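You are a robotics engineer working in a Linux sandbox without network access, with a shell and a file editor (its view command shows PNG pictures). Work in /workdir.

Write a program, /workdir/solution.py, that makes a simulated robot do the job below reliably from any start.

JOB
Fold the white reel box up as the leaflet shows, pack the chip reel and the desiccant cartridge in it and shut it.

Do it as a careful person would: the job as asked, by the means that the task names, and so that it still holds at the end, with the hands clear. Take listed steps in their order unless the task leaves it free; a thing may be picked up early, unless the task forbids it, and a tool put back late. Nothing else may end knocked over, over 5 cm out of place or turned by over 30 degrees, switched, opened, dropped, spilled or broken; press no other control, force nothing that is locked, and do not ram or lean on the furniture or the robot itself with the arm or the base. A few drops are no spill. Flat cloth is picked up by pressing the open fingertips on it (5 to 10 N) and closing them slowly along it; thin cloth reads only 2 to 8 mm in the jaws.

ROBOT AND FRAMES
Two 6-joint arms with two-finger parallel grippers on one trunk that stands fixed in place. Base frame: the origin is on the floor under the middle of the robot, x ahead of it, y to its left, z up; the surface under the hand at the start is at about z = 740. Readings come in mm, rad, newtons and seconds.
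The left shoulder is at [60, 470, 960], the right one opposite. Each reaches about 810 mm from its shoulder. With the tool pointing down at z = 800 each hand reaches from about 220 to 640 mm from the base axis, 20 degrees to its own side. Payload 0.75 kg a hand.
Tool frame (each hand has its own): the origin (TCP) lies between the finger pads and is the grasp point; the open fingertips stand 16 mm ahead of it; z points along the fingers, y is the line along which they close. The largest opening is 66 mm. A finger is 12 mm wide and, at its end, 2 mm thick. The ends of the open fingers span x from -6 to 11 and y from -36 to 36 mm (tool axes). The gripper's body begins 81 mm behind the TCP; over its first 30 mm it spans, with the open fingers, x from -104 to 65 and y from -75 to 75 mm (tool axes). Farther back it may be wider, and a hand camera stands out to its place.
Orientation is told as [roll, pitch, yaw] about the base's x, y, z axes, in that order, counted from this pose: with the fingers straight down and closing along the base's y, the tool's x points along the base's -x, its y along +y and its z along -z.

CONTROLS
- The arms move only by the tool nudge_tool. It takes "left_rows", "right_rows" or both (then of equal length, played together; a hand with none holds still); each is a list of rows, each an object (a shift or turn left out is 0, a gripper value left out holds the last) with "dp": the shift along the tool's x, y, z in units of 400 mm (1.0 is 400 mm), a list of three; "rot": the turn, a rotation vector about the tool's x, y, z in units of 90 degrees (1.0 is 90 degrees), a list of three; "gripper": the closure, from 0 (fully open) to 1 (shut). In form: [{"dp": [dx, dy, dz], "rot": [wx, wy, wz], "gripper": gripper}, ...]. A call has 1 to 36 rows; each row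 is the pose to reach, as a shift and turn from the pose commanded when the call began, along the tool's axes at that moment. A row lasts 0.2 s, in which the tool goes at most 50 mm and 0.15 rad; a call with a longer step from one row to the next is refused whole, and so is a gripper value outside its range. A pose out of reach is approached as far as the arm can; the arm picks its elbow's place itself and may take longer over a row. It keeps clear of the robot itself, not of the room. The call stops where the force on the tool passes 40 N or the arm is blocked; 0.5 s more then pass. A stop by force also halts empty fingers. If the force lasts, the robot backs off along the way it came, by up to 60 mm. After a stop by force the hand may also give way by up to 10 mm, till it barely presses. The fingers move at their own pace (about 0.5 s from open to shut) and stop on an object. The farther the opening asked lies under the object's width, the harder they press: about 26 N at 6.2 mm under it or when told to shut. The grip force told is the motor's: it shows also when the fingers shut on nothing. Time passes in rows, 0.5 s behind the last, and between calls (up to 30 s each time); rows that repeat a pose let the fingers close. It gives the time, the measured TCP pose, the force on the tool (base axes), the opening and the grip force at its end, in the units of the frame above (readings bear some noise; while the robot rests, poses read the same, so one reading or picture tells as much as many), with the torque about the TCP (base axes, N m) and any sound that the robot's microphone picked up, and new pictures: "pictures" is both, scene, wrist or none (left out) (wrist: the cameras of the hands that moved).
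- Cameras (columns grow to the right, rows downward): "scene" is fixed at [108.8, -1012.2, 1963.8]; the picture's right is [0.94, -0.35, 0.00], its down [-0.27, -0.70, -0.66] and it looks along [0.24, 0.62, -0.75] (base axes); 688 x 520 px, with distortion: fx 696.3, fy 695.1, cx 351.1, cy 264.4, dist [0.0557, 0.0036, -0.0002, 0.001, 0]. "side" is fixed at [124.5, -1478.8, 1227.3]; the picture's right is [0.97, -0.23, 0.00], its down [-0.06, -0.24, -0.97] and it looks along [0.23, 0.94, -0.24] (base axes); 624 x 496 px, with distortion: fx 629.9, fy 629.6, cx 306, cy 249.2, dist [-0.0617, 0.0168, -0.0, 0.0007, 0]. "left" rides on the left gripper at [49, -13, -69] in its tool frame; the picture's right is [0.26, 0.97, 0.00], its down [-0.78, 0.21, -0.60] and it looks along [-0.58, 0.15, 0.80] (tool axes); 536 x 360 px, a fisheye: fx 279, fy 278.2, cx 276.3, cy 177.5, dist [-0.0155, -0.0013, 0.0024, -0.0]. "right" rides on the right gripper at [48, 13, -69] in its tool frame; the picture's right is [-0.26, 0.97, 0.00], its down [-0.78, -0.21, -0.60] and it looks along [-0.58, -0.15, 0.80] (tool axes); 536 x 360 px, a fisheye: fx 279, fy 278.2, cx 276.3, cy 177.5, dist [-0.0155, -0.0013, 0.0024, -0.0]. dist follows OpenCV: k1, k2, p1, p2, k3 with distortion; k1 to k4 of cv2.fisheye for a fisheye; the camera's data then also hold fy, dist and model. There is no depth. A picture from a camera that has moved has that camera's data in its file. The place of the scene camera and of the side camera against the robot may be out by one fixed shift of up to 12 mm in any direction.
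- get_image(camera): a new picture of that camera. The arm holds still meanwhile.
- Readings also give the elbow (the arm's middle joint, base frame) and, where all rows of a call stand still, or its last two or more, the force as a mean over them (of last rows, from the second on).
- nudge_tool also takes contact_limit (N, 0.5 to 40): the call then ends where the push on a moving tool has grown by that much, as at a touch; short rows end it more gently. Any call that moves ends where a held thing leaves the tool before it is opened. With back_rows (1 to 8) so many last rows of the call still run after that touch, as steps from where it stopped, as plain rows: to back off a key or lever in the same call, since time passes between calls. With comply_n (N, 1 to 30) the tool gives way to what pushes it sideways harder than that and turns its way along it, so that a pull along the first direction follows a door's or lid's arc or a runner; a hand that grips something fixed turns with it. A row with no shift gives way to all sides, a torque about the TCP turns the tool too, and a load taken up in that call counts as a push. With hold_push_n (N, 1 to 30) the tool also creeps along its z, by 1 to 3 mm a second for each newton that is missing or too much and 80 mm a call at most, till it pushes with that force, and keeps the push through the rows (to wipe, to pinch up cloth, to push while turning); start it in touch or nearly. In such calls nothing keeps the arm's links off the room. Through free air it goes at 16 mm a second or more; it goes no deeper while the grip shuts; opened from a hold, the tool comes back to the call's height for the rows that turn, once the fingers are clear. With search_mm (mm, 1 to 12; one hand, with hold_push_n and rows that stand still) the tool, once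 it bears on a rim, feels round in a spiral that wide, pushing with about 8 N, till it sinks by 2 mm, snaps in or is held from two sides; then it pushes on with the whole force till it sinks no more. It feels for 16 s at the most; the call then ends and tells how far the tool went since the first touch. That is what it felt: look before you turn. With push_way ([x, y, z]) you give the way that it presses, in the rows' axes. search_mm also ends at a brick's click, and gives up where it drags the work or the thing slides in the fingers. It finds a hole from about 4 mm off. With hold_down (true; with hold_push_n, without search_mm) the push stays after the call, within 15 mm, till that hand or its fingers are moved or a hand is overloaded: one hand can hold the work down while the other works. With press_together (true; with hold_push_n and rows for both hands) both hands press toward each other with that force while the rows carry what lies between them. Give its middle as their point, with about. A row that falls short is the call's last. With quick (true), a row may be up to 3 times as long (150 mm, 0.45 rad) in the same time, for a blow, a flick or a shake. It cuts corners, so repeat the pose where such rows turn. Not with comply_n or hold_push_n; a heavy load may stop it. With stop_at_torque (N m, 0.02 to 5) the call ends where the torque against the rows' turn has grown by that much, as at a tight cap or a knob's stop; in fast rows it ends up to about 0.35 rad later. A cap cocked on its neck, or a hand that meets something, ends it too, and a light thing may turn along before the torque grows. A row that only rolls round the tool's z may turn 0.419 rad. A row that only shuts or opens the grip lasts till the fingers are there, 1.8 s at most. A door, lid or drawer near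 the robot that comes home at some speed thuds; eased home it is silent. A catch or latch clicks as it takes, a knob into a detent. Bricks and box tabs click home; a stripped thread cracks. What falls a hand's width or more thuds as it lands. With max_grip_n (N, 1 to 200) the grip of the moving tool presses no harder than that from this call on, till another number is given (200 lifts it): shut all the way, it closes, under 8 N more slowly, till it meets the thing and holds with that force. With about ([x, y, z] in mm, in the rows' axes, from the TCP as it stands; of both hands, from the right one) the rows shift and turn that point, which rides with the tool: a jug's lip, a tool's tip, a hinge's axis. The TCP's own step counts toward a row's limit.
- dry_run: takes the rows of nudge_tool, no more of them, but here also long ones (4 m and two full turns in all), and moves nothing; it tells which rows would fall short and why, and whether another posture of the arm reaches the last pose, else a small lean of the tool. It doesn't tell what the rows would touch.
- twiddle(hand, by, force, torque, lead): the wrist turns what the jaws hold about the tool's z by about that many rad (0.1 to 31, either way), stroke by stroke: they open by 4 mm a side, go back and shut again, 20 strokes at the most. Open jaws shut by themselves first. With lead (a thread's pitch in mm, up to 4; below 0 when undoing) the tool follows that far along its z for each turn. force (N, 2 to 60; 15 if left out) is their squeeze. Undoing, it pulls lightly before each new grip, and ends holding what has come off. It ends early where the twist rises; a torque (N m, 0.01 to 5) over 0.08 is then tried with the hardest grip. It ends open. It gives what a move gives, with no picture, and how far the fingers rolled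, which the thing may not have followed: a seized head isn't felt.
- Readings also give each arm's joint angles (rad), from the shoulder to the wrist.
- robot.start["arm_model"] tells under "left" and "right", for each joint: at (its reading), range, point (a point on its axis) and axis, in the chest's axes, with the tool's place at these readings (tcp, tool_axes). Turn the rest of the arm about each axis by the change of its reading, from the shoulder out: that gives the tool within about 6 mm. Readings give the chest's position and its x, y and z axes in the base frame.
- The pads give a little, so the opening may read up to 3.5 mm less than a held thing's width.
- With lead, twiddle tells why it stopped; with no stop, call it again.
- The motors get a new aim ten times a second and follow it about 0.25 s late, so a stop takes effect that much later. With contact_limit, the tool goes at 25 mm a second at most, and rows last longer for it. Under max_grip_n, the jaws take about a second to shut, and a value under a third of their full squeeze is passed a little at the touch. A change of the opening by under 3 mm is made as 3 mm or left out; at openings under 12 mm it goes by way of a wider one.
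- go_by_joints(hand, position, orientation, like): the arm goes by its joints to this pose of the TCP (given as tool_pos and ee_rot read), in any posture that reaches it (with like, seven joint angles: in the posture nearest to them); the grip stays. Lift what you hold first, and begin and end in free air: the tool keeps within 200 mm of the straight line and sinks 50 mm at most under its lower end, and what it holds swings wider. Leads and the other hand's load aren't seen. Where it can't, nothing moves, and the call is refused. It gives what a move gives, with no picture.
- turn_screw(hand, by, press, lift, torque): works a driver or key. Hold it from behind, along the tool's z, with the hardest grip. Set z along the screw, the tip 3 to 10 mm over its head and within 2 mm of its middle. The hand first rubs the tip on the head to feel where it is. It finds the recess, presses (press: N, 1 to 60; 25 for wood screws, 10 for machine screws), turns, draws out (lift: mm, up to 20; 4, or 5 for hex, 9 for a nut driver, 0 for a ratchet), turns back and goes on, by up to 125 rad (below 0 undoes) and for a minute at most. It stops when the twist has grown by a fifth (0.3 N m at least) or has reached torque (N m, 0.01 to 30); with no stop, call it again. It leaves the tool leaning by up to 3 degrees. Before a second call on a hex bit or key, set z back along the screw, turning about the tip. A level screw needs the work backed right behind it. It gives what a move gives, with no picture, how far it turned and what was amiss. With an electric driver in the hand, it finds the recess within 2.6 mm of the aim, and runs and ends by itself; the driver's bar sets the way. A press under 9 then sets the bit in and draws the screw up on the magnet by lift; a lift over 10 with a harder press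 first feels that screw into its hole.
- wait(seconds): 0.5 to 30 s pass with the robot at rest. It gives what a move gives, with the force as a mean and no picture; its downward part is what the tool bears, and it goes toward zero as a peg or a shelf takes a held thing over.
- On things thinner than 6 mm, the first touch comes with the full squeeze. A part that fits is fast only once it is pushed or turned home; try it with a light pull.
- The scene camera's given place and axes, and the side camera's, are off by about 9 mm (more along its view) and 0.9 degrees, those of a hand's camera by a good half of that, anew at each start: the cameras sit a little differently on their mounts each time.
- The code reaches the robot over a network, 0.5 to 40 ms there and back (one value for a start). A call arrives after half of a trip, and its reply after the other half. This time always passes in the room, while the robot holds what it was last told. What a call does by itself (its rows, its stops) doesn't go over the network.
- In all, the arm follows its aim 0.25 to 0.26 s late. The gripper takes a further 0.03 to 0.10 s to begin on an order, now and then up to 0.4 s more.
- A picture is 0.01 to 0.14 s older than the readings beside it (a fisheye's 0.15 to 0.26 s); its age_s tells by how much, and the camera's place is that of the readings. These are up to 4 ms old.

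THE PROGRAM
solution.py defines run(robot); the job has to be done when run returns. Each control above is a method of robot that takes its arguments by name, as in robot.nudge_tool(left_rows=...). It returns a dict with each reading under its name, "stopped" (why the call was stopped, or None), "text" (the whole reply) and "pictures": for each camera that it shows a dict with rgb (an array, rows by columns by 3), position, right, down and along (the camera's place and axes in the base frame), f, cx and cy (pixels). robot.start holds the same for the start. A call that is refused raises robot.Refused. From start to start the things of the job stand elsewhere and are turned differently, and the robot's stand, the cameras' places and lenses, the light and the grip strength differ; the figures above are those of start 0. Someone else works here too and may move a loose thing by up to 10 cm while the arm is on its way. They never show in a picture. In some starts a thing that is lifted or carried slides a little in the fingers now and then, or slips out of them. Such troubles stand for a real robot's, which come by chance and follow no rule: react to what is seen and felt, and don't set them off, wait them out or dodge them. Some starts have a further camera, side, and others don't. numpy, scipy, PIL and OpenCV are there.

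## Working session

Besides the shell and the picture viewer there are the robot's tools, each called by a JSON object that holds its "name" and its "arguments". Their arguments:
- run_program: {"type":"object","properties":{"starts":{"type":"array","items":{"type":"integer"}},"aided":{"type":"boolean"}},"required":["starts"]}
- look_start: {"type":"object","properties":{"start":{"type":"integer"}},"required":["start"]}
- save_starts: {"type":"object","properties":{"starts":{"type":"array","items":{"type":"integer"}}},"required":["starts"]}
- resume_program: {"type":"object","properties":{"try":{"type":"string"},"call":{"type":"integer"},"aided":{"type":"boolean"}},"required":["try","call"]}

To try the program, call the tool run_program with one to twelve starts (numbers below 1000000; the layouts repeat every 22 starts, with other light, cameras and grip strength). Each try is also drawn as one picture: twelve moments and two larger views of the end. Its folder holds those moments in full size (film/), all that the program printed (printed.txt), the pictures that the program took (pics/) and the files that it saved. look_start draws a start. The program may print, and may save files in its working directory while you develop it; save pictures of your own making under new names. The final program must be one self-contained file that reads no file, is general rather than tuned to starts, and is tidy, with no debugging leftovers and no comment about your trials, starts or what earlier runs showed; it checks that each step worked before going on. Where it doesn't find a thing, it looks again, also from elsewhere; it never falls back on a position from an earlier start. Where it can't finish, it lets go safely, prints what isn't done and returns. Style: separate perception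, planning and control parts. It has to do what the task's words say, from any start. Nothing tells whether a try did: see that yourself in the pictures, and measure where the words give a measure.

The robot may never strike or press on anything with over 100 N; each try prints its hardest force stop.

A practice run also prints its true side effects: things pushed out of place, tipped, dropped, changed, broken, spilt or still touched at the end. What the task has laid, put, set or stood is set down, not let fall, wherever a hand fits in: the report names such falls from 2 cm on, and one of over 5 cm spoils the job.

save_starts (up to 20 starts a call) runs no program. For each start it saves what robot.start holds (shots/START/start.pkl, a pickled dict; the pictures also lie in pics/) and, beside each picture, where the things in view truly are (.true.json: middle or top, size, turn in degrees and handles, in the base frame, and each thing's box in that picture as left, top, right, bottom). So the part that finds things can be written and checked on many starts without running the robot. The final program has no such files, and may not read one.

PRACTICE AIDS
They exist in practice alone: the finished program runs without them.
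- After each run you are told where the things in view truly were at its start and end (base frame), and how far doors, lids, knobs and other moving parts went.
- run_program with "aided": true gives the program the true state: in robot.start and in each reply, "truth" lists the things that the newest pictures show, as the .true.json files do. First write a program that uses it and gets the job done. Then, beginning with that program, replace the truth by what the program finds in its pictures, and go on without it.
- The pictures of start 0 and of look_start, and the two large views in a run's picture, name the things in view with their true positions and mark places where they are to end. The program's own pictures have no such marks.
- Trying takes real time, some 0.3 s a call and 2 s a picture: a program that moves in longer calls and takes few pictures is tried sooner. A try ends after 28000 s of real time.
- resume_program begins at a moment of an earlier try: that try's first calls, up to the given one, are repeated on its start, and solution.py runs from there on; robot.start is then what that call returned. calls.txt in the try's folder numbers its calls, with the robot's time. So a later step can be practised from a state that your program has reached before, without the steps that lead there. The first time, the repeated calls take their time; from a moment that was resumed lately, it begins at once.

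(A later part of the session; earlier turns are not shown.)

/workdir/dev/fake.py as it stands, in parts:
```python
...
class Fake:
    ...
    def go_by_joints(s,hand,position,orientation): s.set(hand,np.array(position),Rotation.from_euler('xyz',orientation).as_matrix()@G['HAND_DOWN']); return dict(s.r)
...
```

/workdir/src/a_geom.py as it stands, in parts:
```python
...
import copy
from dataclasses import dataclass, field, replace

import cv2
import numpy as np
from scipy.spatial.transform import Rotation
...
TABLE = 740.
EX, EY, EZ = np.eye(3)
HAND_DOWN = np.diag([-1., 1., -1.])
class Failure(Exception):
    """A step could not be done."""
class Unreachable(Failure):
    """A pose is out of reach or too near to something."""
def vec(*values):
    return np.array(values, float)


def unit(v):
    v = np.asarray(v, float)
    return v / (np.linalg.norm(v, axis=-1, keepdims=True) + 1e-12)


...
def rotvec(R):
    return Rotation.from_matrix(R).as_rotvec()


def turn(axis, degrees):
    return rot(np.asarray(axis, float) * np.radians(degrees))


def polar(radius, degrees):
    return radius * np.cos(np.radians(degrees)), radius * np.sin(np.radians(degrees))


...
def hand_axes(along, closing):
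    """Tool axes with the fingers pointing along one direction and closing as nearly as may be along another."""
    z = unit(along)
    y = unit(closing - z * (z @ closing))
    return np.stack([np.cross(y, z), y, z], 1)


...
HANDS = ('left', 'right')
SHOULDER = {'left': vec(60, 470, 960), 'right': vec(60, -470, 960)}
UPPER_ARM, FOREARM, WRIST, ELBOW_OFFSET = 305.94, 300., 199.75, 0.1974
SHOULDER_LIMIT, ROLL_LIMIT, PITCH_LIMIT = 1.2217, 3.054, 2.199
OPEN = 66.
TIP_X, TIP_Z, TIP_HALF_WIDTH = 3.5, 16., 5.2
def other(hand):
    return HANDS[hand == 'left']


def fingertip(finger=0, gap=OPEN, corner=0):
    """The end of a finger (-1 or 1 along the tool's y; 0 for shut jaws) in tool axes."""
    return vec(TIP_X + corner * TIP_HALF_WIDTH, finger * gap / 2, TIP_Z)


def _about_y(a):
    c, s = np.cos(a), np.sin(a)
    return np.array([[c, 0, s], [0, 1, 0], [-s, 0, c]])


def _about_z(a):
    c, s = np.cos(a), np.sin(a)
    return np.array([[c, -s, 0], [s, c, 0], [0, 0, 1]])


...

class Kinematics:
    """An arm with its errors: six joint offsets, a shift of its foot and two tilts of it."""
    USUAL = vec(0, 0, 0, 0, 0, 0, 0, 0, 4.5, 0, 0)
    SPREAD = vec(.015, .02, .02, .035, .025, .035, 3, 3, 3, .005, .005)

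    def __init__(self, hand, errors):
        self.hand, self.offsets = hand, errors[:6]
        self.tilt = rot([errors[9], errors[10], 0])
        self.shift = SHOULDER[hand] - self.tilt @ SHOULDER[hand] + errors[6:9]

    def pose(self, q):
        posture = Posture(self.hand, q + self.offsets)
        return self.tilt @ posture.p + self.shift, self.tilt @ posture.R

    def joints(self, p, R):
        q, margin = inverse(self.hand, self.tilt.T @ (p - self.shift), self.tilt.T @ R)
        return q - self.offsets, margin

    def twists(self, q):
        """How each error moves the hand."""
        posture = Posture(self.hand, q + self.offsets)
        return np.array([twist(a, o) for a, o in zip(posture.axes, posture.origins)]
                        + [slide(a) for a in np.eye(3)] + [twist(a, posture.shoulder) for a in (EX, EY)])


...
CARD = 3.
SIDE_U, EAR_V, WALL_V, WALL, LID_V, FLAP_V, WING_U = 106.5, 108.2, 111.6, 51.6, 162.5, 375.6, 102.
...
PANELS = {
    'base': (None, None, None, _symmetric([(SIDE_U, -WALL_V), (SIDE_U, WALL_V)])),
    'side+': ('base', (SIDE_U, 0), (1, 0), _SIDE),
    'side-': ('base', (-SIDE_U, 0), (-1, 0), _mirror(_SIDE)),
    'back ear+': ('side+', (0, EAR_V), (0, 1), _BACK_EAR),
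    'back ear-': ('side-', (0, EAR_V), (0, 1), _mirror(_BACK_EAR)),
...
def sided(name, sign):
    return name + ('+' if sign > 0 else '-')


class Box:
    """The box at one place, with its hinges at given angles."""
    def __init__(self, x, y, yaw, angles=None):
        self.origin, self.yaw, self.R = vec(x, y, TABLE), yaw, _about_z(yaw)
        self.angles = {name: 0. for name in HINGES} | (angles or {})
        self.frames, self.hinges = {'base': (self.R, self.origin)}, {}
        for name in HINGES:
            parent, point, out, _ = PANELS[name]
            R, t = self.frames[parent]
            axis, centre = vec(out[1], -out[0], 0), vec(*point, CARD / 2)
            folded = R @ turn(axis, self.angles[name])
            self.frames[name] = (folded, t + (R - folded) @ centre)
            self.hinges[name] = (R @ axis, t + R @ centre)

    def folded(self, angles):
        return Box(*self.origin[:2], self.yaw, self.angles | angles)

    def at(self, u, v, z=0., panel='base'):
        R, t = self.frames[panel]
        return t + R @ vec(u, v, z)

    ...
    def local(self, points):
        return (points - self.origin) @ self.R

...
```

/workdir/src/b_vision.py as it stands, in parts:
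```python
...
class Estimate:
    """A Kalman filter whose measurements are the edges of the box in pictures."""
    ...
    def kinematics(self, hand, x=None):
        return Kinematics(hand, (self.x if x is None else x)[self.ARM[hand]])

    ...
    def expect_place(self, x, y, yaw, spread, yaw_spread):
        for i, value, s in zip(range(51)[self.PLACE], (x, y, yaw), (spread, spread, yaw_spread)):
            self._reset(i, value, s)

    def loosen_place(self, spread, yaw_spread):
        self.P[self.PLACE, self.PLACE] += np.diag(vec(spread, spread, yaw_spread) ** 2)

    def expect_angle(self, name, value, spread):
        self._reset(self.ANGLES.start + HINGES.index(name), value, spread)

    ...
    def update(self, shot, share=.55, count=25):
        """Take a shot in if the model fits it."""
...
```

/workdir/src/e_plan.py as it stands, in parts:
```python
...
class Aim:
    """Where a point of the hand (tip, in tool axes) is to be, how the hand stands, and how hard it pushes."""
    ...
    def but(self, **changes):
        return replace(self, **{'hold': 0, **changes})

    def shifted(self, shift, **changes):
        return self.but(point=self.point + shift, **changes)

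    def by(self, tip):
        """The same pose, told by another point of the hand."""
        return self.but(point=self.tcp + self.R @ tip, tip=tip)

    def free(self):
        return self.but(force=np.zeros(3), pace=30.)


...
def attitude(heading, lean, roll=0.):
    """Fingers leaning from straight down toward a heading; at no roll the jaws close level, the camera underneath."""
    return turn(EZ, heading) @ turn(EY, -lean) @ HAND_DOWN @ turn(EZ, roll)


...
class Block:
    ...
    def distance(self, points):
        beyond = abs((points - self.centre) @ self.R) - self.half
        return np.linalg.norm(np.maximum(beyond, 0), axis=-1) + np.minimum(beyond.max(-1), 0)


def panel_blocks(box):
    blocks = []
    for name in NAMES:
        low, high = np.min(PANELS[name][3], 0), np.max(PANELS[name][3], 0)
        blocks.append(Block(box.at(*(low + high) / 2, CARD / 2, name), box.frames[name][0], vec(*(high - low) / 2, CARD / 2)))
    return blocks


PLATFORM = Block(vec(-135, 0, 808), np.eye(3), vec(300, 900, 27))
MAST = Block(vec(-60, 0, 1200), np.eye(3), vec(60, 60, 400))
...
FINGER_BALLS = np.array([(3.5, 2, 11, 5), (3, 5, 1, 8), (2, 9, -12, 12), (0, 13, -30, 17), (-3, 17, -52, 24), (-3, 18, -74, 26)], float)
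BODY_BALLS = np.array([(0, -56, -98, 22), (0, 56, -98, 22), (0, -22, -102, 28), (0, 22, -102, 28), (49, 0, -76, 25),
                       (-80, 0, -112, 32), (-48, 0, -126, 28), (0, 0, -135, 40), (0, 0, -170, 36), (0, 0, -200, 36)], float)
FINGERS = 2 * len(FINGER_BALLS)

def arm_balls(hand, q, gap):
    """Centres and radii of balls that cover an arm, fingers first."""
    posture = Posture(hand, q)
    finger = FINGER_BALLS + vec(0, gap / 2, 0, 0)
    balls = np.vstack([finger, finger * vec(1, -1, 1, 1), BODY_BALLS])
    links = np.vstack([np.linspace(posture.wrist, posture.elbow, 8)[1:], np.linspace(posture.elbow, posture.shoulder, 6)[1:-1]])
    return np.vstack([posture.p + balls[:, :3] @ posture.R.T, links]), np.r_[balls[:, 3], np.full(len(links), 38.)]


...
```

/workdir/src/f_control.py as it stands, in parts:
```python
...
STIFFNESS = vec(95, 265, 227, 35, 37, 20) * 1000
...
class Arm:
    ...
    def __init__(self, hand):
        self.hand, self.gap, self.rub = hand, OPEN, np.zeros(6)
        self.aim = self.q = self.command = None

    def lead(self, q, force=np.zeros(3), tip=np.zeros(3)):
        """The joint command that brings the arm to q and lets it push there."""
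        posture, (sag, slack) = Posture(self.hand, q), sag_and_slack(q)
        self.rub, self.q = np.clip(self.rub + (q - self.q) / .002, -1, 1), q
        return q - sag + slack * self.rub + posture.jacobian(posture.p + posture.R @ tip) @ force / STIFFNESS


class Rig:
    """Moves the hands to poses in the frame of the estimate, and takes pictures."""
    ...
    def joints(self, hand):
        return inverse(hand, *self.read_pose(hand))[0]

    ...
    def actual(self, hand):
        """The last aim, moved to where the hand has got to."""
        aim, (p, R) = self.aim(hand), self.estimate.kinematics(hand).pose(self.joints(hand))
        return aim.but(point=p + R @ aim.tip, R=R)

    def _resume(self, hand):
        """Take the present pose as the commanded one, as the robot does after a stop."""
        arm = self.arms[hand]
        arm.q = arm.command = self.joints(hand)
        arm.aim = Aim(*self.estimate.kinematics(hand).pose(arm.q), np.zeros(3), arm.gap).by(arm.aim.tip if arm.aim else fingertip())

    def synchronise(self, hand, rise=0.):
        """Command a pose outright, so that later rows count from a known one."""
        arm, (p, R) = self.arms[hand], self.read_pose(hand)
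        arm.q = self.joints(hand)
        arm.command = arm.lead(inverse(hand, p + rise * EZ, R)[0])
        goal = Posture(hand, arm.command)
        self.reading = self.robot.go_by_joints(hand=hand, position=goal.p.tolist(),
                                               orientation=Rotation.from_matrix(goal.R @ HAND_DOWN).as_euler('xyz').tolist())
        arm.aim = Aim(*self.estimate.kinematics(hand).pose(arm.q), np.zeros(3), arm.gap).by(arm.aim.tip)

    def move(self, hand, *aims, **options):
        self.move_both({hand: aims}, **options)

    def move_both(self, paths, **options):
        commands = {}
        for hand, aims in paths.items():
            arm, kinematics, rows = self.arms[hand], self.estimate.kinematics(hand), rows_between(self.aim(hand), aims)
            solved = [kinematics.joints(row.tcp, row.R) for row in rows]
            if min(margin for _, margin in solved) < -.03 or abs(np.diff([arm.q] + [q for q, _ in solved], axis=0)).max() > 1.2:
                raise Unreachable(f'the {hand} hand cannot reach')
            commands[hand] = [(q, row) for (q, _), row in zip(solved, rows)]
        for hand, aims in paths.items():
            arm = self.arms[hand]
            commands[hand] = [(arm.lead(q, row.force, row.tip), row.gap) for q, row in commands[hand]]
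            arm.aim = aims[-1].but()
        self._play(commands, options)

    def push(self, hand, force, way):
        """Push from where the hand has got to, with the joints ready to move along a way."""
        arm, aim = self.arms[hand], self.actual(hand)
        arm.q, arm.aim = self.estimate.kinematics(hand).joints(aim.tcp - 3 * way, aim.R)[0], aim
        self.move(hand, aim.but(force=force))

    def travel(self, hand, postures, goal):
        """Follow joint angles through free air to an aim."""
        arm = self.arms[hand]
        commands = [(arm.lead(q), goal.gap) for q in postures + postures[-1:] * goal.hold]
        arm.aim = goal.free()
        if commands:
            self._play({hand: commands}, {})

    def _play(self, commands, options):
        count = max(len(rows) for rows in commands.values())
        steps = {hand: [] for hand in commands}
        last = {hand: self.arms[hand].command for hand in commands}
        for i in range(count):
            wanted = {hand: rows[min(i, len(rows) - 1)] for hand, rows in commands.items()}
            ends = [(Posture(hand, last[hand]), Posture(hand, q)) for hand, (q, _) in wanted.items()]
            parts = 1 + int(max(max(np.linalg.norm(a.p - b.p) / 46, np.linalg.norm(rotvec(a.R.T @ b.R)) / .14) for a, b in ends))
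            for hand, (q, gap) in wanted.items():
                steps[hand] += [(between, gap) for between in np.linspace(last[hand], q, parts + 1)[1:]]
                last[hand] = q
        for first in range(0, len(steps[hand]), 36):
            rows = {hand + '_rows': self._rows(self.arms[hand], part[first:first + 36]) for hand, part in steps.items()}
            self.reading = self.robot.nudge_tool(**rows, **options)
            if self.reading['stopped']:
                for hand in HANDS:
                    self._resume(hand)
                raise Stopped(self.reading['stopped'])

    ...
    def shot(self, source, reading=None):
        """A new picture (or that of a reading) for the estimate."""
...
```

```bash
cd /workdir && python3 - <<'E'
import re
s=open('src/a_geom.py').read()
a=s.index('def _about_y(a):'); b=s.index('class Kinematics:')
s=s[:a]+'''def _about(i, j, angle):
    R = np.zeros(np.shape(angle) + (3, 3))
    R[..., i, i] = R[..., j, j] = np.cos(angle)
    R[..., j, i], R[..., i, j], R[..., 3 - i - j, 3 - i - j] = np.sin(angle), -np.sin(angle), 1
    return R


about_y, about_z = partial(_about, 2, 0), partial(_about, 0, 1)


class Posture:
    """Forward kinematics of one or many sets of joints: waist, shoulder, elbow, forearm roll, wrist pitch and roll."""

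    def __init__(self, hand, q):
        q = np.moveaxis(q, -1, 0)
        self.waist = about_z(q[0])
        self.forearm = self.waist @ about_y(q[1] + q[2])
        self.rolled = self.forearm @ about_z(q[3])
        self.R = self.rolled @ about_y(q[4]) @ about_z(q[5])
        self.shoulder = SHOULDER[hand]
        self.elbow = self.shoulder + UPPER_ARM * (self.waist @ about_y(q[1] + ELBOW_OFFSET))[..., 2]
        self.wrist = self.elbow + FOREARM * self.forearm[..., 2]
        self.p = self.wrist + WRIST * self.R[..., 2]

    def joint_lines(self):
        """The axis of each joint, and a point on it."""
        return (np.array([EZ, self.waist[:, 1], self.waist[:, 1], self.forearm[:, 2], self.rolled[:, 1], self.R[:, 2]]),
                np.array([self.shoulder, self.shoulder, self.elbow, self.wrist, self.wrist, self.wrist]))

    def jacobian(self, point):
        """Velocity of a point of the hand for each joint."""
        axes, origins = self.joint_lines()
        return np.cross(axes, point - origins)


def joint_margin(q):
    return np.minimum(q - LOWEST, HIGHEST - q).min(-1)


def inverse(hand, p, R):
    """Joint angles for poses of the TCP, and their margin to the limits (negative: out of reach)."""
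    x, y, z = np.moveaxis(p - WRIST * R[..., 2] - SHOULDER[hand], -1, 0)
    cosine = (x * x + y * y + z * z - UPPER_ARM ** 2 - FOREARM ** 2) / (2 * UPPER_ARM * FOREARM)
    waist, bend = np.arctan2(y, x), np.arccos(np.clip(cosine, -1, 1))
    upper = np.arctan2(np.hypot(x, y), z) - np.arctan2(FOREARM * np.sin(bend), UPPER_ARM + FOREARM * np.cos(bend))
    M = np.swapaxes(about_z(waist) @ about_y(upper + bend), -1, -2) @ R
    q = np.stack([waist, upper - ELBOW_OFFSET, bend + ELBOW_OFFSET, np.arctan2(M[..., 1, 2], M[..., 0, 2]),
                  np.arccos(np.clip(M[..., 2, 2], -1, 1)), np.arctan2(M[..., 2, 1], -M[..., 2, 0])], -1)
    return q, joint_margin(q) - 3 * np.maximum(cosine - 1, 0)


'''+s[b:]
s=s.replace('SHOULDER_LIMIT, ROLL_LIMIT, PITCH_LIMIT = 1.2217, 3.054, 2.199\n','LOWEST, HIGHEST = vec(-3, -1.5, .42, -3.04, .2, -3.04), vec(3, 1.21, 2.9, 3.04, 2.18, 3.04)\n')
s=s.replace('''        return self.tilt @ posture.p + self.shift, self.tilt @ posture.R''','''        return posture.p @ self.tilt.T + self.shift, self.tilt @ posture.R''')
s=s.replace('''        q, margin = inverse(self.hand, self.tilt.T @ (p - self.shift), self.tilt.T @ R)
        return q - self.offsets, margin''','''        q, margin = inverse(self.hand, (p - self.shift) @ self.tilt, self.tilt.T @ R)
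        return q - self.offsets, np.where(margin < -.2, margin, joint_margin(q - self.offsets))''')
s=s.replace('zip(posture.axes, posture.origins)','zip(*posture.joint_lines())').replace('_about_z(yaw)','about_z(yaw)')
s=s.replace('from dataclasses import dataclass, field, replace\n','from dataclasses import dataclass, field, replace\nfrom functools import partial\nfrom itertools import product\n')
s=s.replace('''    def at(self, u, v''','''    def placed(self, x, y, yaw):
        return Box(x, y, yaw, self.angles)

    @property
    def place_of(self):
        return vec(*self.origin[:2], self.yaw)

    def at(self, u, v''').replace('place_of','site')
open('src/a_geom.py','w').write(s)

s=open('src/e_plan.py').read()
a=s.index('def arm_balls(')
s=s[:a]+'''def arm_balls(kinematics, q, gap):
    """Centres and radii of balls that cover an arm, fingers first, for each set of joints."""
    posture = Posture(kinematics.hand, q + kinematics.offsets)
    balls = np.vstack([FINGER_BALLS, FINGER_BALLS * vec(1, -1, 1, 1), BODY_BALLS])
    spread = np.outer(np.sign(balls[:, 1]) * (np.arange(len(balls)) < FINGERS), EY)
    hand = (balls[:, :3] + spread * np.asarray(gap)[..., None, None] / 2) @ np.swapaxes(posture.R, -1, -2)
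    links = np.concatenate([np.linspace(posture.wrist, posture.elbow, 8, axis=-2)[..., 1:, :],
                            np.linspace(posture.elbow, posture.shoulder, 6, axis=-2)[..., 1:-1, :]], -2)
    centres = np.concatenate([hand + posture.p[..., None, :], links], -2) @ kinematics.tilt.T + kinematics.shift
    return centres, np.r_[balls[:, 3], np.full(links.shape[-2], 38.)]


def stacked(aims):
    return np.array([aim.tcp for aim in aims]), np.array([aim.R for aim in aims]), np.array([aim.gap for aim in aims])


class Room:
    """What one arm has to keep clear of: blocks, the work, and balls that cover the other arm."""

    def __init__(self, kinematics, blocks, work=(), other_arm=None):
        self.hand, self.kinematics, self.other_arm = kinematics.hand, kinematics, other_arm
        self.blocks, self.work = [PLATFORM, MAST, *blocks], list(work)

    def swept(self, aims):
        """Balls that cover the arm at all of these aims."""
        p, R, gap = stacked(aims)
        centres, radii = arm_balls(self.kinematics, self.kinematics.joints(p, R)[0], gap)
        return centres.reshape(-1, 3), np.tile(radii, len(aims))

    def clearance(self, q, gap, touching=False):
        """The least distance to anything; touching fingers may meet the table and the work."""
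        centres, radii = arm_balls(self.kinematics, q, gap)
        near = np.min([centres[..., 2] - TABLE] + [block.distance(centres) for block in self.work], 0)
        if touching:
            near[..., :FINGERS] = np.inf
        near = np.min([near] + [block.distance(centres) for block in self.blocks], 0)
        if self.other_arm:
            others, other_radii = self.other_arm
            squares = (centres ** 2).sum(-1)[..., None] + (others ** 2).sum(-1) - 2 * centres @ others.T
            near = np.minimum(near, (np.sqrt(abs(squares)) - other_radii).min(-1))
        return (near - radii).min(-1)

    def ease_of(self, p, R, gap):
        """How comfortably the arm follows paths (along the last axis): over 0 where it can, 1 with room to spare."""
        q, margin = self.kinematics.joints(p, R)
        ease = np.minimum((margin - .04) / .25, (q[..., 4] - .4) / .35).min(-1)
        ease = np.where(abs(np.diff(q, axis=-2)).max((-1, -2), initial=0) > 1.5, -1, ease)
        fair = ease > -.3
        clearance = self.clearance(q[fair], np.broadcast_to(gap, margin.shape)[fair], touching=True)
        ease[fair] = np.minimum(ease[fair], (clearance.min(-1) - 4) / 28)
        return np.minimum(ease, 1)

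    def ease(self, aims):
        return self.ease_of(*(part[None] for part in stacked(aims)))[0]

    def _passes(self, postures, gap, spare):
        """Whether the way keeps its distance; near its ends it need keep no more than they do."""
        steps = np.linalg.norm(np.diff(Posture(self.hand, postures).p, axis=0), axis=1)
        gone, clearance = np.r_[0, np.cumsum(steps)], self.clearance(postures, gap)
        by_ends = np.minimum(clearance[0] + .25 * gone, clearance[-1] + .25 * (gone[-1] - gone)) - 3
        return (clearance >= np.minimum(spare, by_ends)).all()

    def _steps(self, corners):
        postures = [corners[0]]
        for a, b in zip(corners, corners[1:]):
            fine = Posture(self.hand, np.linspace(a, b, 7))
            length = max(np.linalg.norm(np.diff(fine.p, axis=0), axis=1).max() / 38,
                         np.linalg.norm(rotvec(np.swapaxes(fine.R[1:], 1, 2) @ fine.R[:-1]), axis=1).max() / .125)
            postures += list(np.linspace(a, b, int(np.ceil(6 * length)) + 1)[1:])
        return np.array(postures)

    def _raised(self, q, height):
        """A posture with the hand higher, drawn in as far as the arm needs."""
        p, R = self.kinematics.pose(q)
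        inward = unit((SHOULDER[self.hand] - p) * vec(1, 1, 0))
        for share in (0, .3, .6, 1):
            raised, margin = self.kinematics.joints(p + height * (EZ + share * inward), R)
            if margin > 0 and abs(raised - q).max() < 1.5:
                return raised
        return q

    def _corners(self, start, goal):
        yield [start, goal]
        for height in (40, 80, 130, 190, 260):
            yield [start, self._raised((start + goal) / 2, height), goal]
            yield [start, self._raised(start, height), self._raised(goal, height), goal]
        rng = np.random.default_rng(0)
        for _ in range(150):
            a, b = self._raised(start, rng.uniform(30, 220)), self._raised(goal, rng.uniform(30, 220))
            middle = (a + b) / 2 + rng.normal(size=6) * vec(.35, .35, .3, .3, .3, .7)
            if joint_margin(middle) > 0:
                yield [start, a, middle, b, goal]

    def way(self, start, goal, gap, spare=25.):
        """Joint angles, row by row, on a clear way between two postures."""
        for room in (spare, spare / 2):
            for corners in self._corners(start, goal):
                postures = self._steps(corners)
                if self._passes(postures, gap, room):
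                    return list(postures[1:])
        raise Unreachable(f'no clear way for the {self.hand} hand')


'''
open('src/e_plan.py','w').write(s)

s=open('src/f_control.py').read()
s=s.replace('''        self.hand, self.gap, self.rub = hand, OPEN, np.zeros(6)''','''        self.hand, self.gap, self.rub, self.bias = hand, OPEN, np.zeros(6), np.zeros(6)''')
s=s.replace('''        return q - sag + slack * self.rub + posture.jacobian(posture.p + posture.R @ tip) @ force / STIFFNESS''','''        push = posture.jacobian(posture.p + posture.R @ tip) @ force / STIFFNESS
        return np.clip(q - sag + slack * self.rub + push + self.bias, LOWEST - .08, HIGHEST)''')
s=s.replace('''        arm.q = arm.command = self.joints(hand)
''','''        arm.q = arm.command = self.joints(hand)
        arm.bias = np.zeros(6)
''')
s=s.replace('''    def travel(self''','''    def insist(self, hand, gain=1.):
        """Add what each joint lags behind to the commands that follow, until the hand lets up."""
        arm = self.arms[hand]
        arm.bias = arm.bias + gain * np.clip(arm.q - self.joints(hand), -.035, .035)

    def let_up(self, hand):
        self.arms[hand].bias = np.zeros(6)

    def lag(self, hand):
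        return self.aim(hand).point - self.actual(hand).point

    def travel(self''')
s=s.replace('''        commands = [(arm.lead(q), goal.gap) for q in postures + postures[-1:] * goal.hold]
        arm.aim = goal.free()
        if commands:
            self._play({hand: commands}, {})''','''        self.let_up(hand)
        commands = [(arm.lead(q), goal.gap) for q in postures + postures[-1:] * goal.hold]
        arm.aim = goal.free()
        if commands:
            self._play({hand: commands}, {})
        if np.linalg.norm(self.lag(hand)) > 8:
            self._command(hand)''')
s=s.replace('''        arm.command = arm.lead(inverse(hand, p + rise * EZ, R)[0])
        goal = Posture(hand, arm.command)
        self.reading = self.robot.go_by_joints(hand=hand, position=goal.p.tolist(),
                                               orientation=Rotation.from_matrix(goal.R @ HAND_DOWN).as_euler('xyz').tolist())
        arm.aim = Aim(*self.estimate.kinematics(hand).pose(arm.q), np.zeros(3), arm.gap).by(arm.aim.tip)
''','''        arm.command = arm.lead(inverse(hand, p + rise * EZ, R)[0])
        self._command(hand)
        arm.aim = Aim(*self.estimate.kinematics(hand).pose(arm.q), np.zeros(3), arm.gap).by(arm.aim.tip)

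    def _command(self, hand):
        goal = Posture(hand, self.arms[hand].command)
        angles = Rotation.from_matrix(goal.R @ HAND_DOWN).as_euler('xyz')
        self.reading = self.robot.go_by_joints(hand=hand, position=goal.p.tolist(), orientation=angles.tolist())
''')
s=s.replace('''            solved = [kinematics.joints(row.tcp, row.R) for row in rows]
            if min(margin for _, margin in solved) < -.03 or abs(np.diff([arm.q] + [q for q, _ in solved], axis=0)).max() > 1.2:
                raise Unreachable(f'the {hand} hand cannot reach')
            commands[hand] = [(q, row) for (q, _), row in zip(solved, rows)]''','''            joints, margins = kinematics.joints(*stacked(rows)[:2])
            if margins.min() < -.06 or abs(np.diff([arm.q, *joints], axis=0)).max() > 1.2:
                raise Unreachable(f'the {hand} hand cannot reach')
            commands[hand] = list(zip(joints, rows))''')
open('src/f_control.py','w').write(s)
E
cat > src/e_plan2.py <<'E'
# ======================================================================================================
# Planning: the paths of the folds. A path is a list of stages, each a list of aims; it starts in free air.
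# ======================================================================================================

NO_FORCE = np.zeros(3)


@dataclass
class Crease:
    """A place on the crease of a panel whose parent lies on the table."""
    hinge: np.ndarray
    out: np.ndarray
    length: float

    @classmethod
    def of(cls, box, name, along):
        _, point, out, outline = PANELS[name]
        point = vec(*point) + along * vec(*out)[::-1] ** 2
        return cls(box.at(*point, CARD / 2), box.way(*out), ((outline - point) @ out).max())

    def at(self, radius, degrees, behind=0.):
        """A point in the plane of the panel when it is folded so far, or some way behind that plane."""
        return self.hinge + self.radial(degrees) * radius - self.normal(degrees) * behind

    def radial(self, degrees):
        c, s = polar(1, degrees)
        return self.out * c + EZ * s

    def normal(self, degrees):
        return self.radial(degrees + 90)

    def angle(self, point, behind=0.):
        """How far the panel is folded when a point lies some way behind it."""
        x, z = (point - self.hinge) @ self.out, (point - self.hinge)[2]
        return np.degrees(np.arctan2(z, x) % (2 * np.pi) + np.arcsin(min(behind / np.hypot(x, z), 1)))

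    def hand(self, finger, lean, swing):
        """A pad facing the panel's edge, leaning under it and swung along it; also the finger's lower corner."""
        R = turn(np.cross(EZ, self.out), lean) @ turn(self.out, swing) @ hand_axes(-EZ, finger * self.out)
        corner = -1 if R[2, 0] > 0 else 1
        toe = np.degrees(np.arcsin(corner * R[:, 0] @ self.out)) + 5
        return turn(EZ, toe * np.sign(np.cross(self.out, corner * R[:, 0])[2])) @ R, fingertip(finger, corner=corner)


def crease_moment(degrees, rest=0.):
    """About what it takes to hold a long crease at an angle, in N mm."""
    return np.interp(degrees, (18, 60, 125, 165), (140, 200, 310, 520)) * np.clip((degrees - rest) / (18 + rest / 2), 0, 1)


def roll_path(box, name, along, finger, swing, lean=12., top=38., push=6.):
    """Lift the blank by the edge of a side, so that it bends at the crease of the opposite, pinned one."""
    crease = Crease.of(box, name, along)
    axis = Crease(crease.hinge - 2 * SIDE_U * crease.out, crease.out, 2 * SIDE_U + crease.length)
    edge = Aim(crease.at(crease.length, 0) - CARD / 2 * EZ, *crease.hand(finger, lean, swing), force=-push * crease.out, pace=4)
    beside = edge.shifted(5 * crease.out, force=NO_FORCE)

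    def lifted(degrees, pace):
        return edge.but(point=axis.at(axis.length - degrees / 25, degrees, CARD / 2), pace=pace,
                        force=axis.normal(degrees) * min(1, .4 + degrees / 30) - axis.radial(degrees) * push)

    hover = beside.shifted(30 * EZ, pace=30)
    return [[hover], [beside.shifted(6 * EZ, pace=30), beside.but(force=-3 * EZ)], [edge],
            [lifted(1, 1.5), lifted(3, 3), *(lifted(a, 8) for a in np.linspace(8, top, 5))],
            [*(lifted(a, 14) for a in np.linspace(top, 2, 5)[1:]), beside.shifted(8 * (crease.out + EZ), pace=8), hover]]


def tilt_path(box, name, along, finger, swing, pinned, top, share):
    """Take an upright wall and tip the box about the crease of a pinned panel; the hand turns by a share of that."""
    crease, (axis, centre) = Crease.of(box, name, along), box.hinges[pinned]
    R = turn(crease.out, swing) @ hand_axes(-EZ, finger * crease.out)
    grip = Aim(crease.at(crease.length - 15, 90) - 3.2 * crease.out * (name == 'front'), R, vec(TIP_X, 0, 2), 40, pace=20)
    knee = crease.hinge if share == 1 else box.at(0, (WALL_V + LID_V) / 2, CARD / 2)

    def tipped(degrees):
        held = turn(axis, -degrees * share)
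        return grip.but(point=centre + turn(axis, -degrees) @ (knee - centre) + held @ (grip.point - knee),
                        R=held @ R, gap=0, pace=16)

    up = [tipped(a) for a in np.linspace(0, top, 5)]
    return [[grip.shifted(50 * EZ, gap=OPEN)], [grip, up[0].but(hold=3)], up[1:],
            [*up[-2::-1], grip.but(hold=2), grip.shifted(50 * EZ, gap=OPEN)]]


def fold_path(box, name, along, finger, swing, final, lean=12.):
    """Put a pad under the raised edge of a panel, and push the panel up and over."""
    crease, rest = Crease.of(box, name, along), max(box.angles[name], 7.)
    R, tip = crease.hand(finger, lean, swing)
    slope, radius = 90 - lean - 4.5, crease.length - 11

    def pushed(degrees):
        moment = crease_moment(degrees, rest)
        if degrees >= slope:
            return Aim(crease.at(radius, degrees, 2), R, tip, force=crease.normal(degrees) * moment / radius, pace=7)
        edge, down = crease.at(crease.length, degrees, CARD / 2), -crease.radial(slope)
        point = edge + down * min(np.interp(degrees, (10, 45), (9, 12)), (edge[2] - TABLE - 1) / -down[2])
        preload = 4 * np.cos(np.radians(degrees)) * crease.radial(degrees)
        return Aim(point, R, tip, force=crease.normal(degrees) * moment / crease.length - preload, pace=6)

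    first = pushed(rest).but(pace=4)
    beside = first.shifted(10 * crease.out, force=NO_FORCE)
    hover = beside.shifted(EZ * (crease.at(crease.length, rest)[2] + 25 - beside.point[2]), pace=30)
    marks = [rest, *(a for a in (95, 135) if rest + 10 < a < final - 10), final]
    strokes = [[pushed(a) for a in np.linspace(low, high, 2 + int((high - low) / 14))[1:]] for low, high in zip(marks, marks[1:])]
    back = [pushed(a).but(force=NO_FORCE, pace=14) for a in np.linspace(final, final - 85, 5)[1:]]
    return [[hover], [beside.shifted(6 * EZ, pace=30), beside, first], *strokes, [*back, back[-1].shifted(50 * EZ, pace=25)]]


def ear_path(box, name, heading, lean, roll, final=155.):
    """Sweep an ear round its crease with the shut fingers."""
    side, (_, v), (_, out), outline = PANELS[name]
    R, u = box.R @ attitude(heading, lean, roll), np.sign(outline[0][0]) * (SIDE_U + 47)

    def behind(degrees, distance, wall=90.):
        along, inward = turn(EZ, degrees)[:2, :2] @ vec(37, -distance)
        return box.folded({side: wall}).at(u, v + out * along, CARD / 2 + inward, side)

    def pushed(degrees):
        way = unit(behind(degrees + 1, 0) - behind(degrees, 0))
        return Aim(behind(degrees, 7.5), R, vec(TIP_X, 0, -1), gap=0, force=way * 1.4, pace=12)

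    rest = min(box.angles[name], 80)
    beside = pushed(0).but(point=behind(rest, 24, box.angles[side]), force=NO_FORCE, pace=15)
    arc = [pushed(a) for a in np.linspace(rest + 15, final, 8)]
    back = [pushed(a).free() for a in np.linspace(final, 65, 4)[1:]]
    return [[beside.shifted(35 * EZ, gap=OPEN)], [beside.shifted(35 * EZ, hold=2), beside, *arc], [*back, back[-1].shifted(45 * EZ)]]


def front_shape(box, wall, bend):
    """The front with its wall at an angle and its two upper creases bent by so much on average."""
    inner = np.interp(bend, (0, 15, 55, 90), (0, 14, 20, 88))
    return box.folded({'front': wall, 'top': 2 * bend - inner, 'inner': inner})


def curl_path(box, finger, swing, lean=12.):
    """Put a pad under the raised edge of the front, and raise it till the wall stands and its top bends."""
    out, edge = box.way(0, -1), box.at(0, -221, 0, 'inner')
    R, tip = Crease.of(box, 'front', 0).hand(finger, lean, swing)
    first = Aim(edge - min(edge[2] - TABLE - 3, 10) * EZ, R, tip, pace=5)
    beside = first.shifted(10 * out)

    def raised(wall, bend, under, force):
        return Aim(front_shape(box, wall, bend).at(0, -221, 1, 'inner') - under * EZ, R, tip, force=-force * out, pace=6)

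    def curled(wall, bend, force):
        shape = front_shape(box, wall, bend)
        return Aim(shape.at(0, -207, 0, 'inner'), R, tip, force=force * shape.frames['inner'][0][:, 2], pace=7)

    curl = [first.but(force=-3 * out), raised(20, 4, 10, 3), raised(33, 7, 11, 3), raised(46, 8, 12, 2.5),
            curled(66, 9, 2), curled(88, 10, 2.4), curled(91, 25, 4), curled(91, 45, 5)]
    back = [aim.but(force=NO_FORCE, pace=15) for aim in curl[-2:2:-1]]
    return [[beside.shifted(35 * EZ, pace=30)], [beside.but(pace=15), *curl], [*back, back[-1].shifted(60 * EZ, pace=25)]]


def tuck_path(box, finger, swing, lean=25.):
    """Push the raised inner wall over the ears with one finger, and pinch the double wall until its tabs are home."""
    inward, across = box.way(0, 1), box.way(1, 0)

    def curled(wall, bend, degrees, gap, force):
        shape, R = front_shape(box, wall, bend), turn(across, degrees) @ turn(inward, swing) @ hand_axes(-EZ, finger * inward)
        return Aim(shape.at(0, -207, -1, 'inner'), R, fingertip(finger, gap), gap, force * shape.frames['inner'][0][:, 2], 7)

    over = [curled(wall, bend, lean, 54, force) for wall, bend, force in ((70, 20, 1), (88, 26, 3), (91, 38, 4.5), (90, 48, 5))]
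    beside = over[0].but(point=box.at(0, -221, 0, 'inner') - 14 * inward - 10 * EZ, force=NO_FORCE, pace=20)
    pinch = []
    for bend in np.linspace(53, 88, 9):
        degrees = np.interp(bend, (56, 84), (lean, 0))
        aim = curled(90, bend, degrees, 0, 0)
        gap = max((box.local(aim.point)[1] + WALL_V + CARD / 2) / np.cos(np.radians(degrees)), 12)
        pinch.append(aim.but(tip=fingertip(finger, gap), gap=gap, force=2 * inward - 5 * EZ * np.sin(np.radians(2 * bend))))
    shut = pinch[-1].by(fingertip()).but(gap=0, force=NO_FORCE, hold=4)
    return [[beside.shifted(30 * EZ, pace=30)], [beside, *over], pinch[:3], pinch[3:6], [*pinch[6:], shut],
            [shut.but(gap=30, hold=2), shut.shifted(60 * EZ, gap=30, pace=20)]]


def press_path(point, R, force, gap=OPEN):
    """Hover over a point, and press on it with both fingertips."""
    touch = Aim(point, R, fingertip(corner=-1 if R[2, 0] > 0 else 1), gap)
    return [[touch.shifted(35 * EZ)], [touch.shifted(6 * EZ), touch.but(force=-force * EZ, pace=4)]]


E
cat > src/e_plan3.py <<'E'
# ======================================================================================================
# Planning: which hand does a step, how, and where the other hand holds the box down
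# ======================================================================================================

@dataclass
class Way:
    """One way to do a step: its path for a box, where the box may be pinned (u, v), and how much it is liked."""
    path: partial
    pins: list
    liking: float = 0.
    pin_gap: float = OPEN

    def outline(self, box):
        """A few aims that stand for the whole path."""
        aims = sum(self.path(box), [])
        return aims[::max(len(aims) // 8, 1)] + aims[-1:]

    def __getitem__(self, key):
        return self.path.keywords[key]


@dataclass
class Plan:
    ease: float
    hand: str = None
    way: Way = None
    pin: list = None


FINGER_CHOICES, SWINGS = (1, -1), (0, -12, 12, -24, 24)


def sign_of(name):
    return -1 if name.endswith('-') else 1


def roll_ways(name):
    """Ways to give a side a first bend, by lifting the blank at the opposite edge."""
    s = sign_of(name)
    return [Way(partial(roll_path, name=sided('side', -s), along=along, finger=finger, swing=swing),
                [(s * 137, np.clip(along + shift, -70, 70)) for shift in (0, -40, 40)], -abs(swing) / 100)
            for along, finger, swing in product((-85, -40, 0, 40, 85), FINGER_CHOICES, SWINGS)]


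def tilt_ways(name):
    """Ways to give a panel a first bend, by tipping the box about its crease."""
    s, kind = sign_of(name), name.rstrip('+-')
    walls, alongs, pins, top, share, gap = {
        'side': ([sided('side', -s)], (-70, 0, 70), [(s * 137, v) for v in (0, -60, 60)], 45, 1, OPEN),
        'front': (['side+', 'side-'], (20, 60), [(u, -138) for u in (0, -50, 50)], 42, 1, 20),
        'wing': ([sided('side', -s)], (-20, 60), [(s * 128, v) for v in (270, 240, 310)], 45, 1, 30),
        'flap': (['front'], (-50, 0, 50), [(u, 402) for u in (0, -50, 50)], 45, .5, 30)}[kind]
    return [Way(partial(tilt_path, name=wall, along=along, finger=finger, swing=swing, pinned=name, top=top, share=share),
                pins, -abs(swing) / 200, gap)
            for wall, along, finger, swing in product(walls, alongs, FINGER_CHOICES, (0, -15, 15, -30, 30))]


def fold_ways(name, final):
    s, kind = sign_of(name), name.rstrip('+-')
    places = {'side': [(v, [(-s * u, np.clip(v, -65, 65)) for u in (20, 60)]) for v in (-85, -40, 0, 40, 85)],
              'wing': [(v, [(-s * u, max(v - back, 200)) for back in (0, 50) for u in (0, 50)]) for v in (230, 280, 330)],
              'flap': [(u, [(u, v) for v in (280, 250, 225)]) for u in (-55, 0, 55)]}[kind]
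    return [Way(partial(fold_path, name=name, along=along, finger=finger, swing=swing, final=final, lean=lean),
                pins, -abs(swing) / 100 + (lean - 14) / 40)
            for (along, pins), finger, swing, lean in product(places, FINGER_CHOICES, SWINGS, (8, 14))]


def ear_ways(name):
    stands = [(0, 0)] + list(product(range(0, 360, 45), (15, 28)))
    return [Way(partial(ear_path, name=name, heading=heading, lean=lean, roll=roll),
                [(0, -PANELS[name][2][1] * v) for v in (20, 55)], -lean / 100)
            for (heading, lean), roll in product(stands, (0, 90, 180, 270))]


def front_ways(path):
    return [Way(partial(path, finger=finger, swing=swing), [(u, v) for v in (40, 10) for u in (0, -40, 40)], -abs(swing) / 100)
            for finger, swing in product(FINGER_CHOICES, SWINGS)]


class Planner:
    """Chooses among the ways to do a step."""

    def __init__(self, estimate, things):
        self.estimate, self.things = estimate, things

    def room(self, hand, box=None, other_arm=None):
        return Room(self.estimate.kinematics(hand), list(self.things.values()), panel_blocks(box) if box else (), other_arm)

    @staticmethod
    def stances(hand, point):
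        """Attitudes for pressing on a point, and how much each is liked."""
        outward = np.degrees(np.arctan2(*(point - SHOULDER[hand])[1::-1]))
        return [(attitude(outward + swing, lean, roll), -abs(swing) / 500 - abs(lean - 15) / 200)
                for swing, lean, roll in product((0, -30, 30, -60, 60), (6, 18, 30, 40, 48), (0, 180))]

    def pin(self, room, points, force, gap):
        """The most comfortable way to press on one of some points (the first are liked best), and its ease."""
        options = [(press_path(point, R, force, gap), liking - .07 * rank)
                   for rank, point in enumerate(points) for R, liking in self.stances(room.hand, point)]
        eases = room.ease_of(*map(np.array, zip(*(stacked([path[0][0], path[1][1]]) for path, _ in options))))
        best = np.argmax(eases + np.array([liking for _, liking in options]))
        return eases[best], options[best][0]

    def plan(self, box, ways, force=15.):
        """The best of some ways, with a pin for the other hand."""
        rooms, outlines = {hand: self.room(hand, box) for hand in HANDS}, [way.outline(box) for way in ways]
        rated = [(rooms[hand].ease(aims), hand, way, aims) for way, aims in zip(ways, outlines) for hand in HANDS]
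        best, merit = Plan(-np.inf), -np.inf
        for ease, hand, way, aims in sorted(rated, key=lambda r: -r[0] - r[2].liking)[:25]:
            if ease + way.liking > merit and ease > -.3:
                room = self.room(other(hand), box, rooms[hand].swept(aims))
                pin_ease, pin = self.pin(room, [box.at(u, v, CARD) for u, v in way.pins], force, way.pin_gap)
                ease = min(ease, 1.5 * pin_ease)
                if ease + way.liking > merit:
                    best, merit = Plan(ease, hand, way, pin), ease + way.liking
        return best

    def drag(self, box, site, force=8.):
        """Paths on which both hands, pressing on the card, slide the box to another site; and their ease."""
        boxes = [box.placed(*between) for between in np.linspace(box.site, site, 5)]
        spots = [(u, v) for u in (0, -45, 45) for v in (-45, 45, 210, 270, 330)]
        options = {}
        for hand in HANDS:
            room, options[hand] = self.room(hand, box), []
            for spot in spots:
                points = [between.at(*spot, CARD) for between in boxes]
                stances = self.stances(hand, points[2])
                paths = [[press_path(point, R, force, 20)[1][1].but(pace=14) for point in points] for R, _ in stances]
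                eases = np.minimum(self.room(hand).ease_of(*map(np.array, zip(*map(stacked, paths)))),
                                   room.ease_of(*map(np.array, zip(*(stacked(path[:1]) for path in paths)))))
                best = np.argmax(eases + np.array([liking for _, liking in stances]))
                options[hand].append((eases[best] + stances[best][1], vec(*spot), paths[best]))
        pairs = [(min(a[0], b[0], (np.linalg.norm(a[1] - b[1]) - 150) / 120), a[2], b[2]) for a, b in product(*options.values())]
        for ease, left, right in sorted(pairs, key=lambda pair: -pair[0])[:30]:
            if all(self.room('left', None, self.room('right').swept([b])).ease([a]) > .3 for a, b in zip(left, right)):
                return ease, {'left': left, 'right': right}
        return -np.inf, None


E
cat > src/g_job.py <<'E'
# ======================================================================================================
# Control: skills that all steps share
# ======================================================================================================

class Worker:
    """Both hands, what is known of the table, and moves that keep clear of it all."""

    def __init__(self, robot):
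        self.estimate, self.things = Estimate(), {}
        self.rig, self.planner = Rig(robot, self.estimate), Planner(self.estimate, self.things)

    @property
    def box(self):
        return self.estimate.box()

    def go(self, hand, aim):
        """Take a clear way through the air."""
        second = other(hand)
        balls = arm_balls(self.estimate.kinematics(second), self.rig.joints(second), self.rig.aim(second).gap)
        room = self.planner.room(hand, self.box, balls)
        goal, margin = room.kinematics.joints(aim.tcp, aim.R)
        if margin < -.03:
            raise Unreachable(f'the {hand} hand cannot reach')
        self.rig.travel(hand, room.way(self.rig.arms[hand].q, goal, max(aim.gap, self.rig.aim(hand).gap)), aim)

    def look(self, source):
        return self.estimate.update(self.rig.shot(source))

    def withdraw(self, *hands):
        for hand in hands or HANDS:
            side = 1 if hand == 'left' else -1
            self.go(hand, Aim(vec(330, side * 340, 1060), attitude(-side * 25, 10)))

    def lift_off(self, *hands, height=35.):
        for hand in hands:
            self.rig.let_up(hand)
        self.rig.move_both({hand: [self.rig.aim(hand).free().shifted(height * EZ)] for hand in hands})

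    def begin(self, ways, brace=0., force=15.):
        """Choose a way, pin the box, and bring the other hand to its start; gives that hand, the way and its path."""
        plan = self.planner.plan(self.box, ways, force)
        if plan.ease < -.1:
            raise Unreachable('no way to reach the box with both hands')
        (hover,), press = plan.pin
        self.go(other(plan.hand), hover)
        self.go(plan.hand, plan.way.path(self.box)[0][0].but(hold=1))
        self.rig.move(other(plan.hand), *press, press[-1].but(force=press[-1].force + brace))
        self.locate(plan.hand)
        return plan.hand, plan.way, plan.way.path(self.box)[1:]

    def end(self, hand):
        self.lift_off(other(hand))
        self.withdraw()

    def locate(self, hand):
        self.estimate.loosen_place(2, .012)
        return self.look(hand)

    def meet_edge(self, hand, edge):
        """Slide a fingertip along the table until it bears on an edge; gives how far that is from the plan."""
        way, table = unit(edge.force), self.rig.actual(hand).point[2]
        last, extra = self.rig.actual(hand).point, 0.
        for _ in range(6):
            self.rig.push(hand, edge.force + extra * way - (3 - extra / 2) * EZ, way)
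            point = self.rig.actual(hand).point
            beyond, moved, last = (point - edge.point) @ way, (point - last) @ way, point
            if beyond > 6 or point[2] > table + 2.2:
                raise Failure('the fingertip went over the edge')
            if moved < .8:
                if beyond > -2 or extra > 3:
                    break
                extra += 2
        return way * beyond + EZ * (point - edge.point)[2]

    def drag(self, site):
        """Slide the box over the table with both hands."""
        ease, paths = self.planner.drag(self.box, site)
        if ease < -.3:
            raise Unreachable('no way to slide the box')
        presses = {hand: press_path(path[0].point, path[0].R, 8, path[0].gap) for hand, path in paths.items()}
        for hand in HANDS:
            self.go(hand, presses[hand][0][0])
        self.rig.move_both({hand: presses[hand][1] for hand in HANDS})
        pace = max(np.linalg.norm(path[1].point - path[0].point) for path in paths.values())
        for hand, path in paths.items():
            moves = [(a, b, b.point - a.point) for a, b in zip(path, path[1:])]
            paths[hand] = [b.but(force=b.force + 3.5 * move / max(np.linalg.norm(move), 3), pace=14 * np.linalg.norm(move) / pace + 1e-3)
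                           for a, b, move in moves] + [path[-1]]
        self.rig.move_both(paths)
        self.estimate.expect_place(*site, 10, .05)
        self.lift_off(*HANDS, height=70)

    def roll(self, name):
        hand, _, (approach, (edge,), lift, back) = self.begin(roll_ways(name))
        self.rig.move(hand, *approach)
        shift = self.meet_edge(hand, edge)
        self.rig.move(hand, *(aim.shifted(shift) for aim in lift))
        self.rig.move(hand, *(aim.shifted(shift) for aim in back))
        self.estimate.expect_angle(name, 10, 4)
        self.end(hand)

    def tilt(self, name):
        hand, _, stages = self.begin(tilt_ways(name), force=12)
        for stage in stages:
            self.rig.move(hand, *stage)
        self.estimate.expect_angle(name, 10, 4)
        self.end(hand)

    def fold(self, name, final):
        hand, way, (approach, *strokes, leave) = self.begin(fold_ways(name, final), 3 * self.box.way(*PANELS[name][2]))
        crease = Crease.of(self.box, name, way['along'])
        self.rig.move(hand, *approach, *strokes[0])
        for stroke in strokes[1:]:
            self.rig.insist(hand, .7)
            self.rig.move(hand, *stroke)
        for _ in range(3):
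            if crease.angle(self.rig.actual(hand).point, 2) > final - 2:
                break
            self.rig.insist(hand)
            self.rig.move(hand, strokes[-1][-1].but(hold=1))
        self.rig.let_up(hand)
        self.rig.move(hand, *leave)
        self.estimate.expect_angle(name, final - 66, 8)
        self.end(hand)

    def sweep_ear(self, name):
        hand, _, stages = self.begin(ear_ways(name), force=10)
        for stage in stages:
            self.rig.move(hand, *stage)
        self.estimate.expect_angle(name, 84, 8)
        self.end(hand)

    def work_front(self, path):
        hand, _, stages = self.begin(front_ways(path), 2 * self.box.way(0, -1))
        for stage in stages:
            self.rig.move(hand, *stage)
        self.end(hand)


E
sed -i "s/            if self.reading\['stopped'\]:/            if self.reading['stopped'] and 'held' in self.reading['stopped']:\n                print('HELD', self.reading['stopped'])\n            if self.reading['stopped']:/" src/f_control.py; grep -rh "held" runs/033*/printed.txt | head -3
```

```text
<run_path>.Stopped: stopped in row 2 (right hand): the held thing left the tool; the commanded pose is now the measured one
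```

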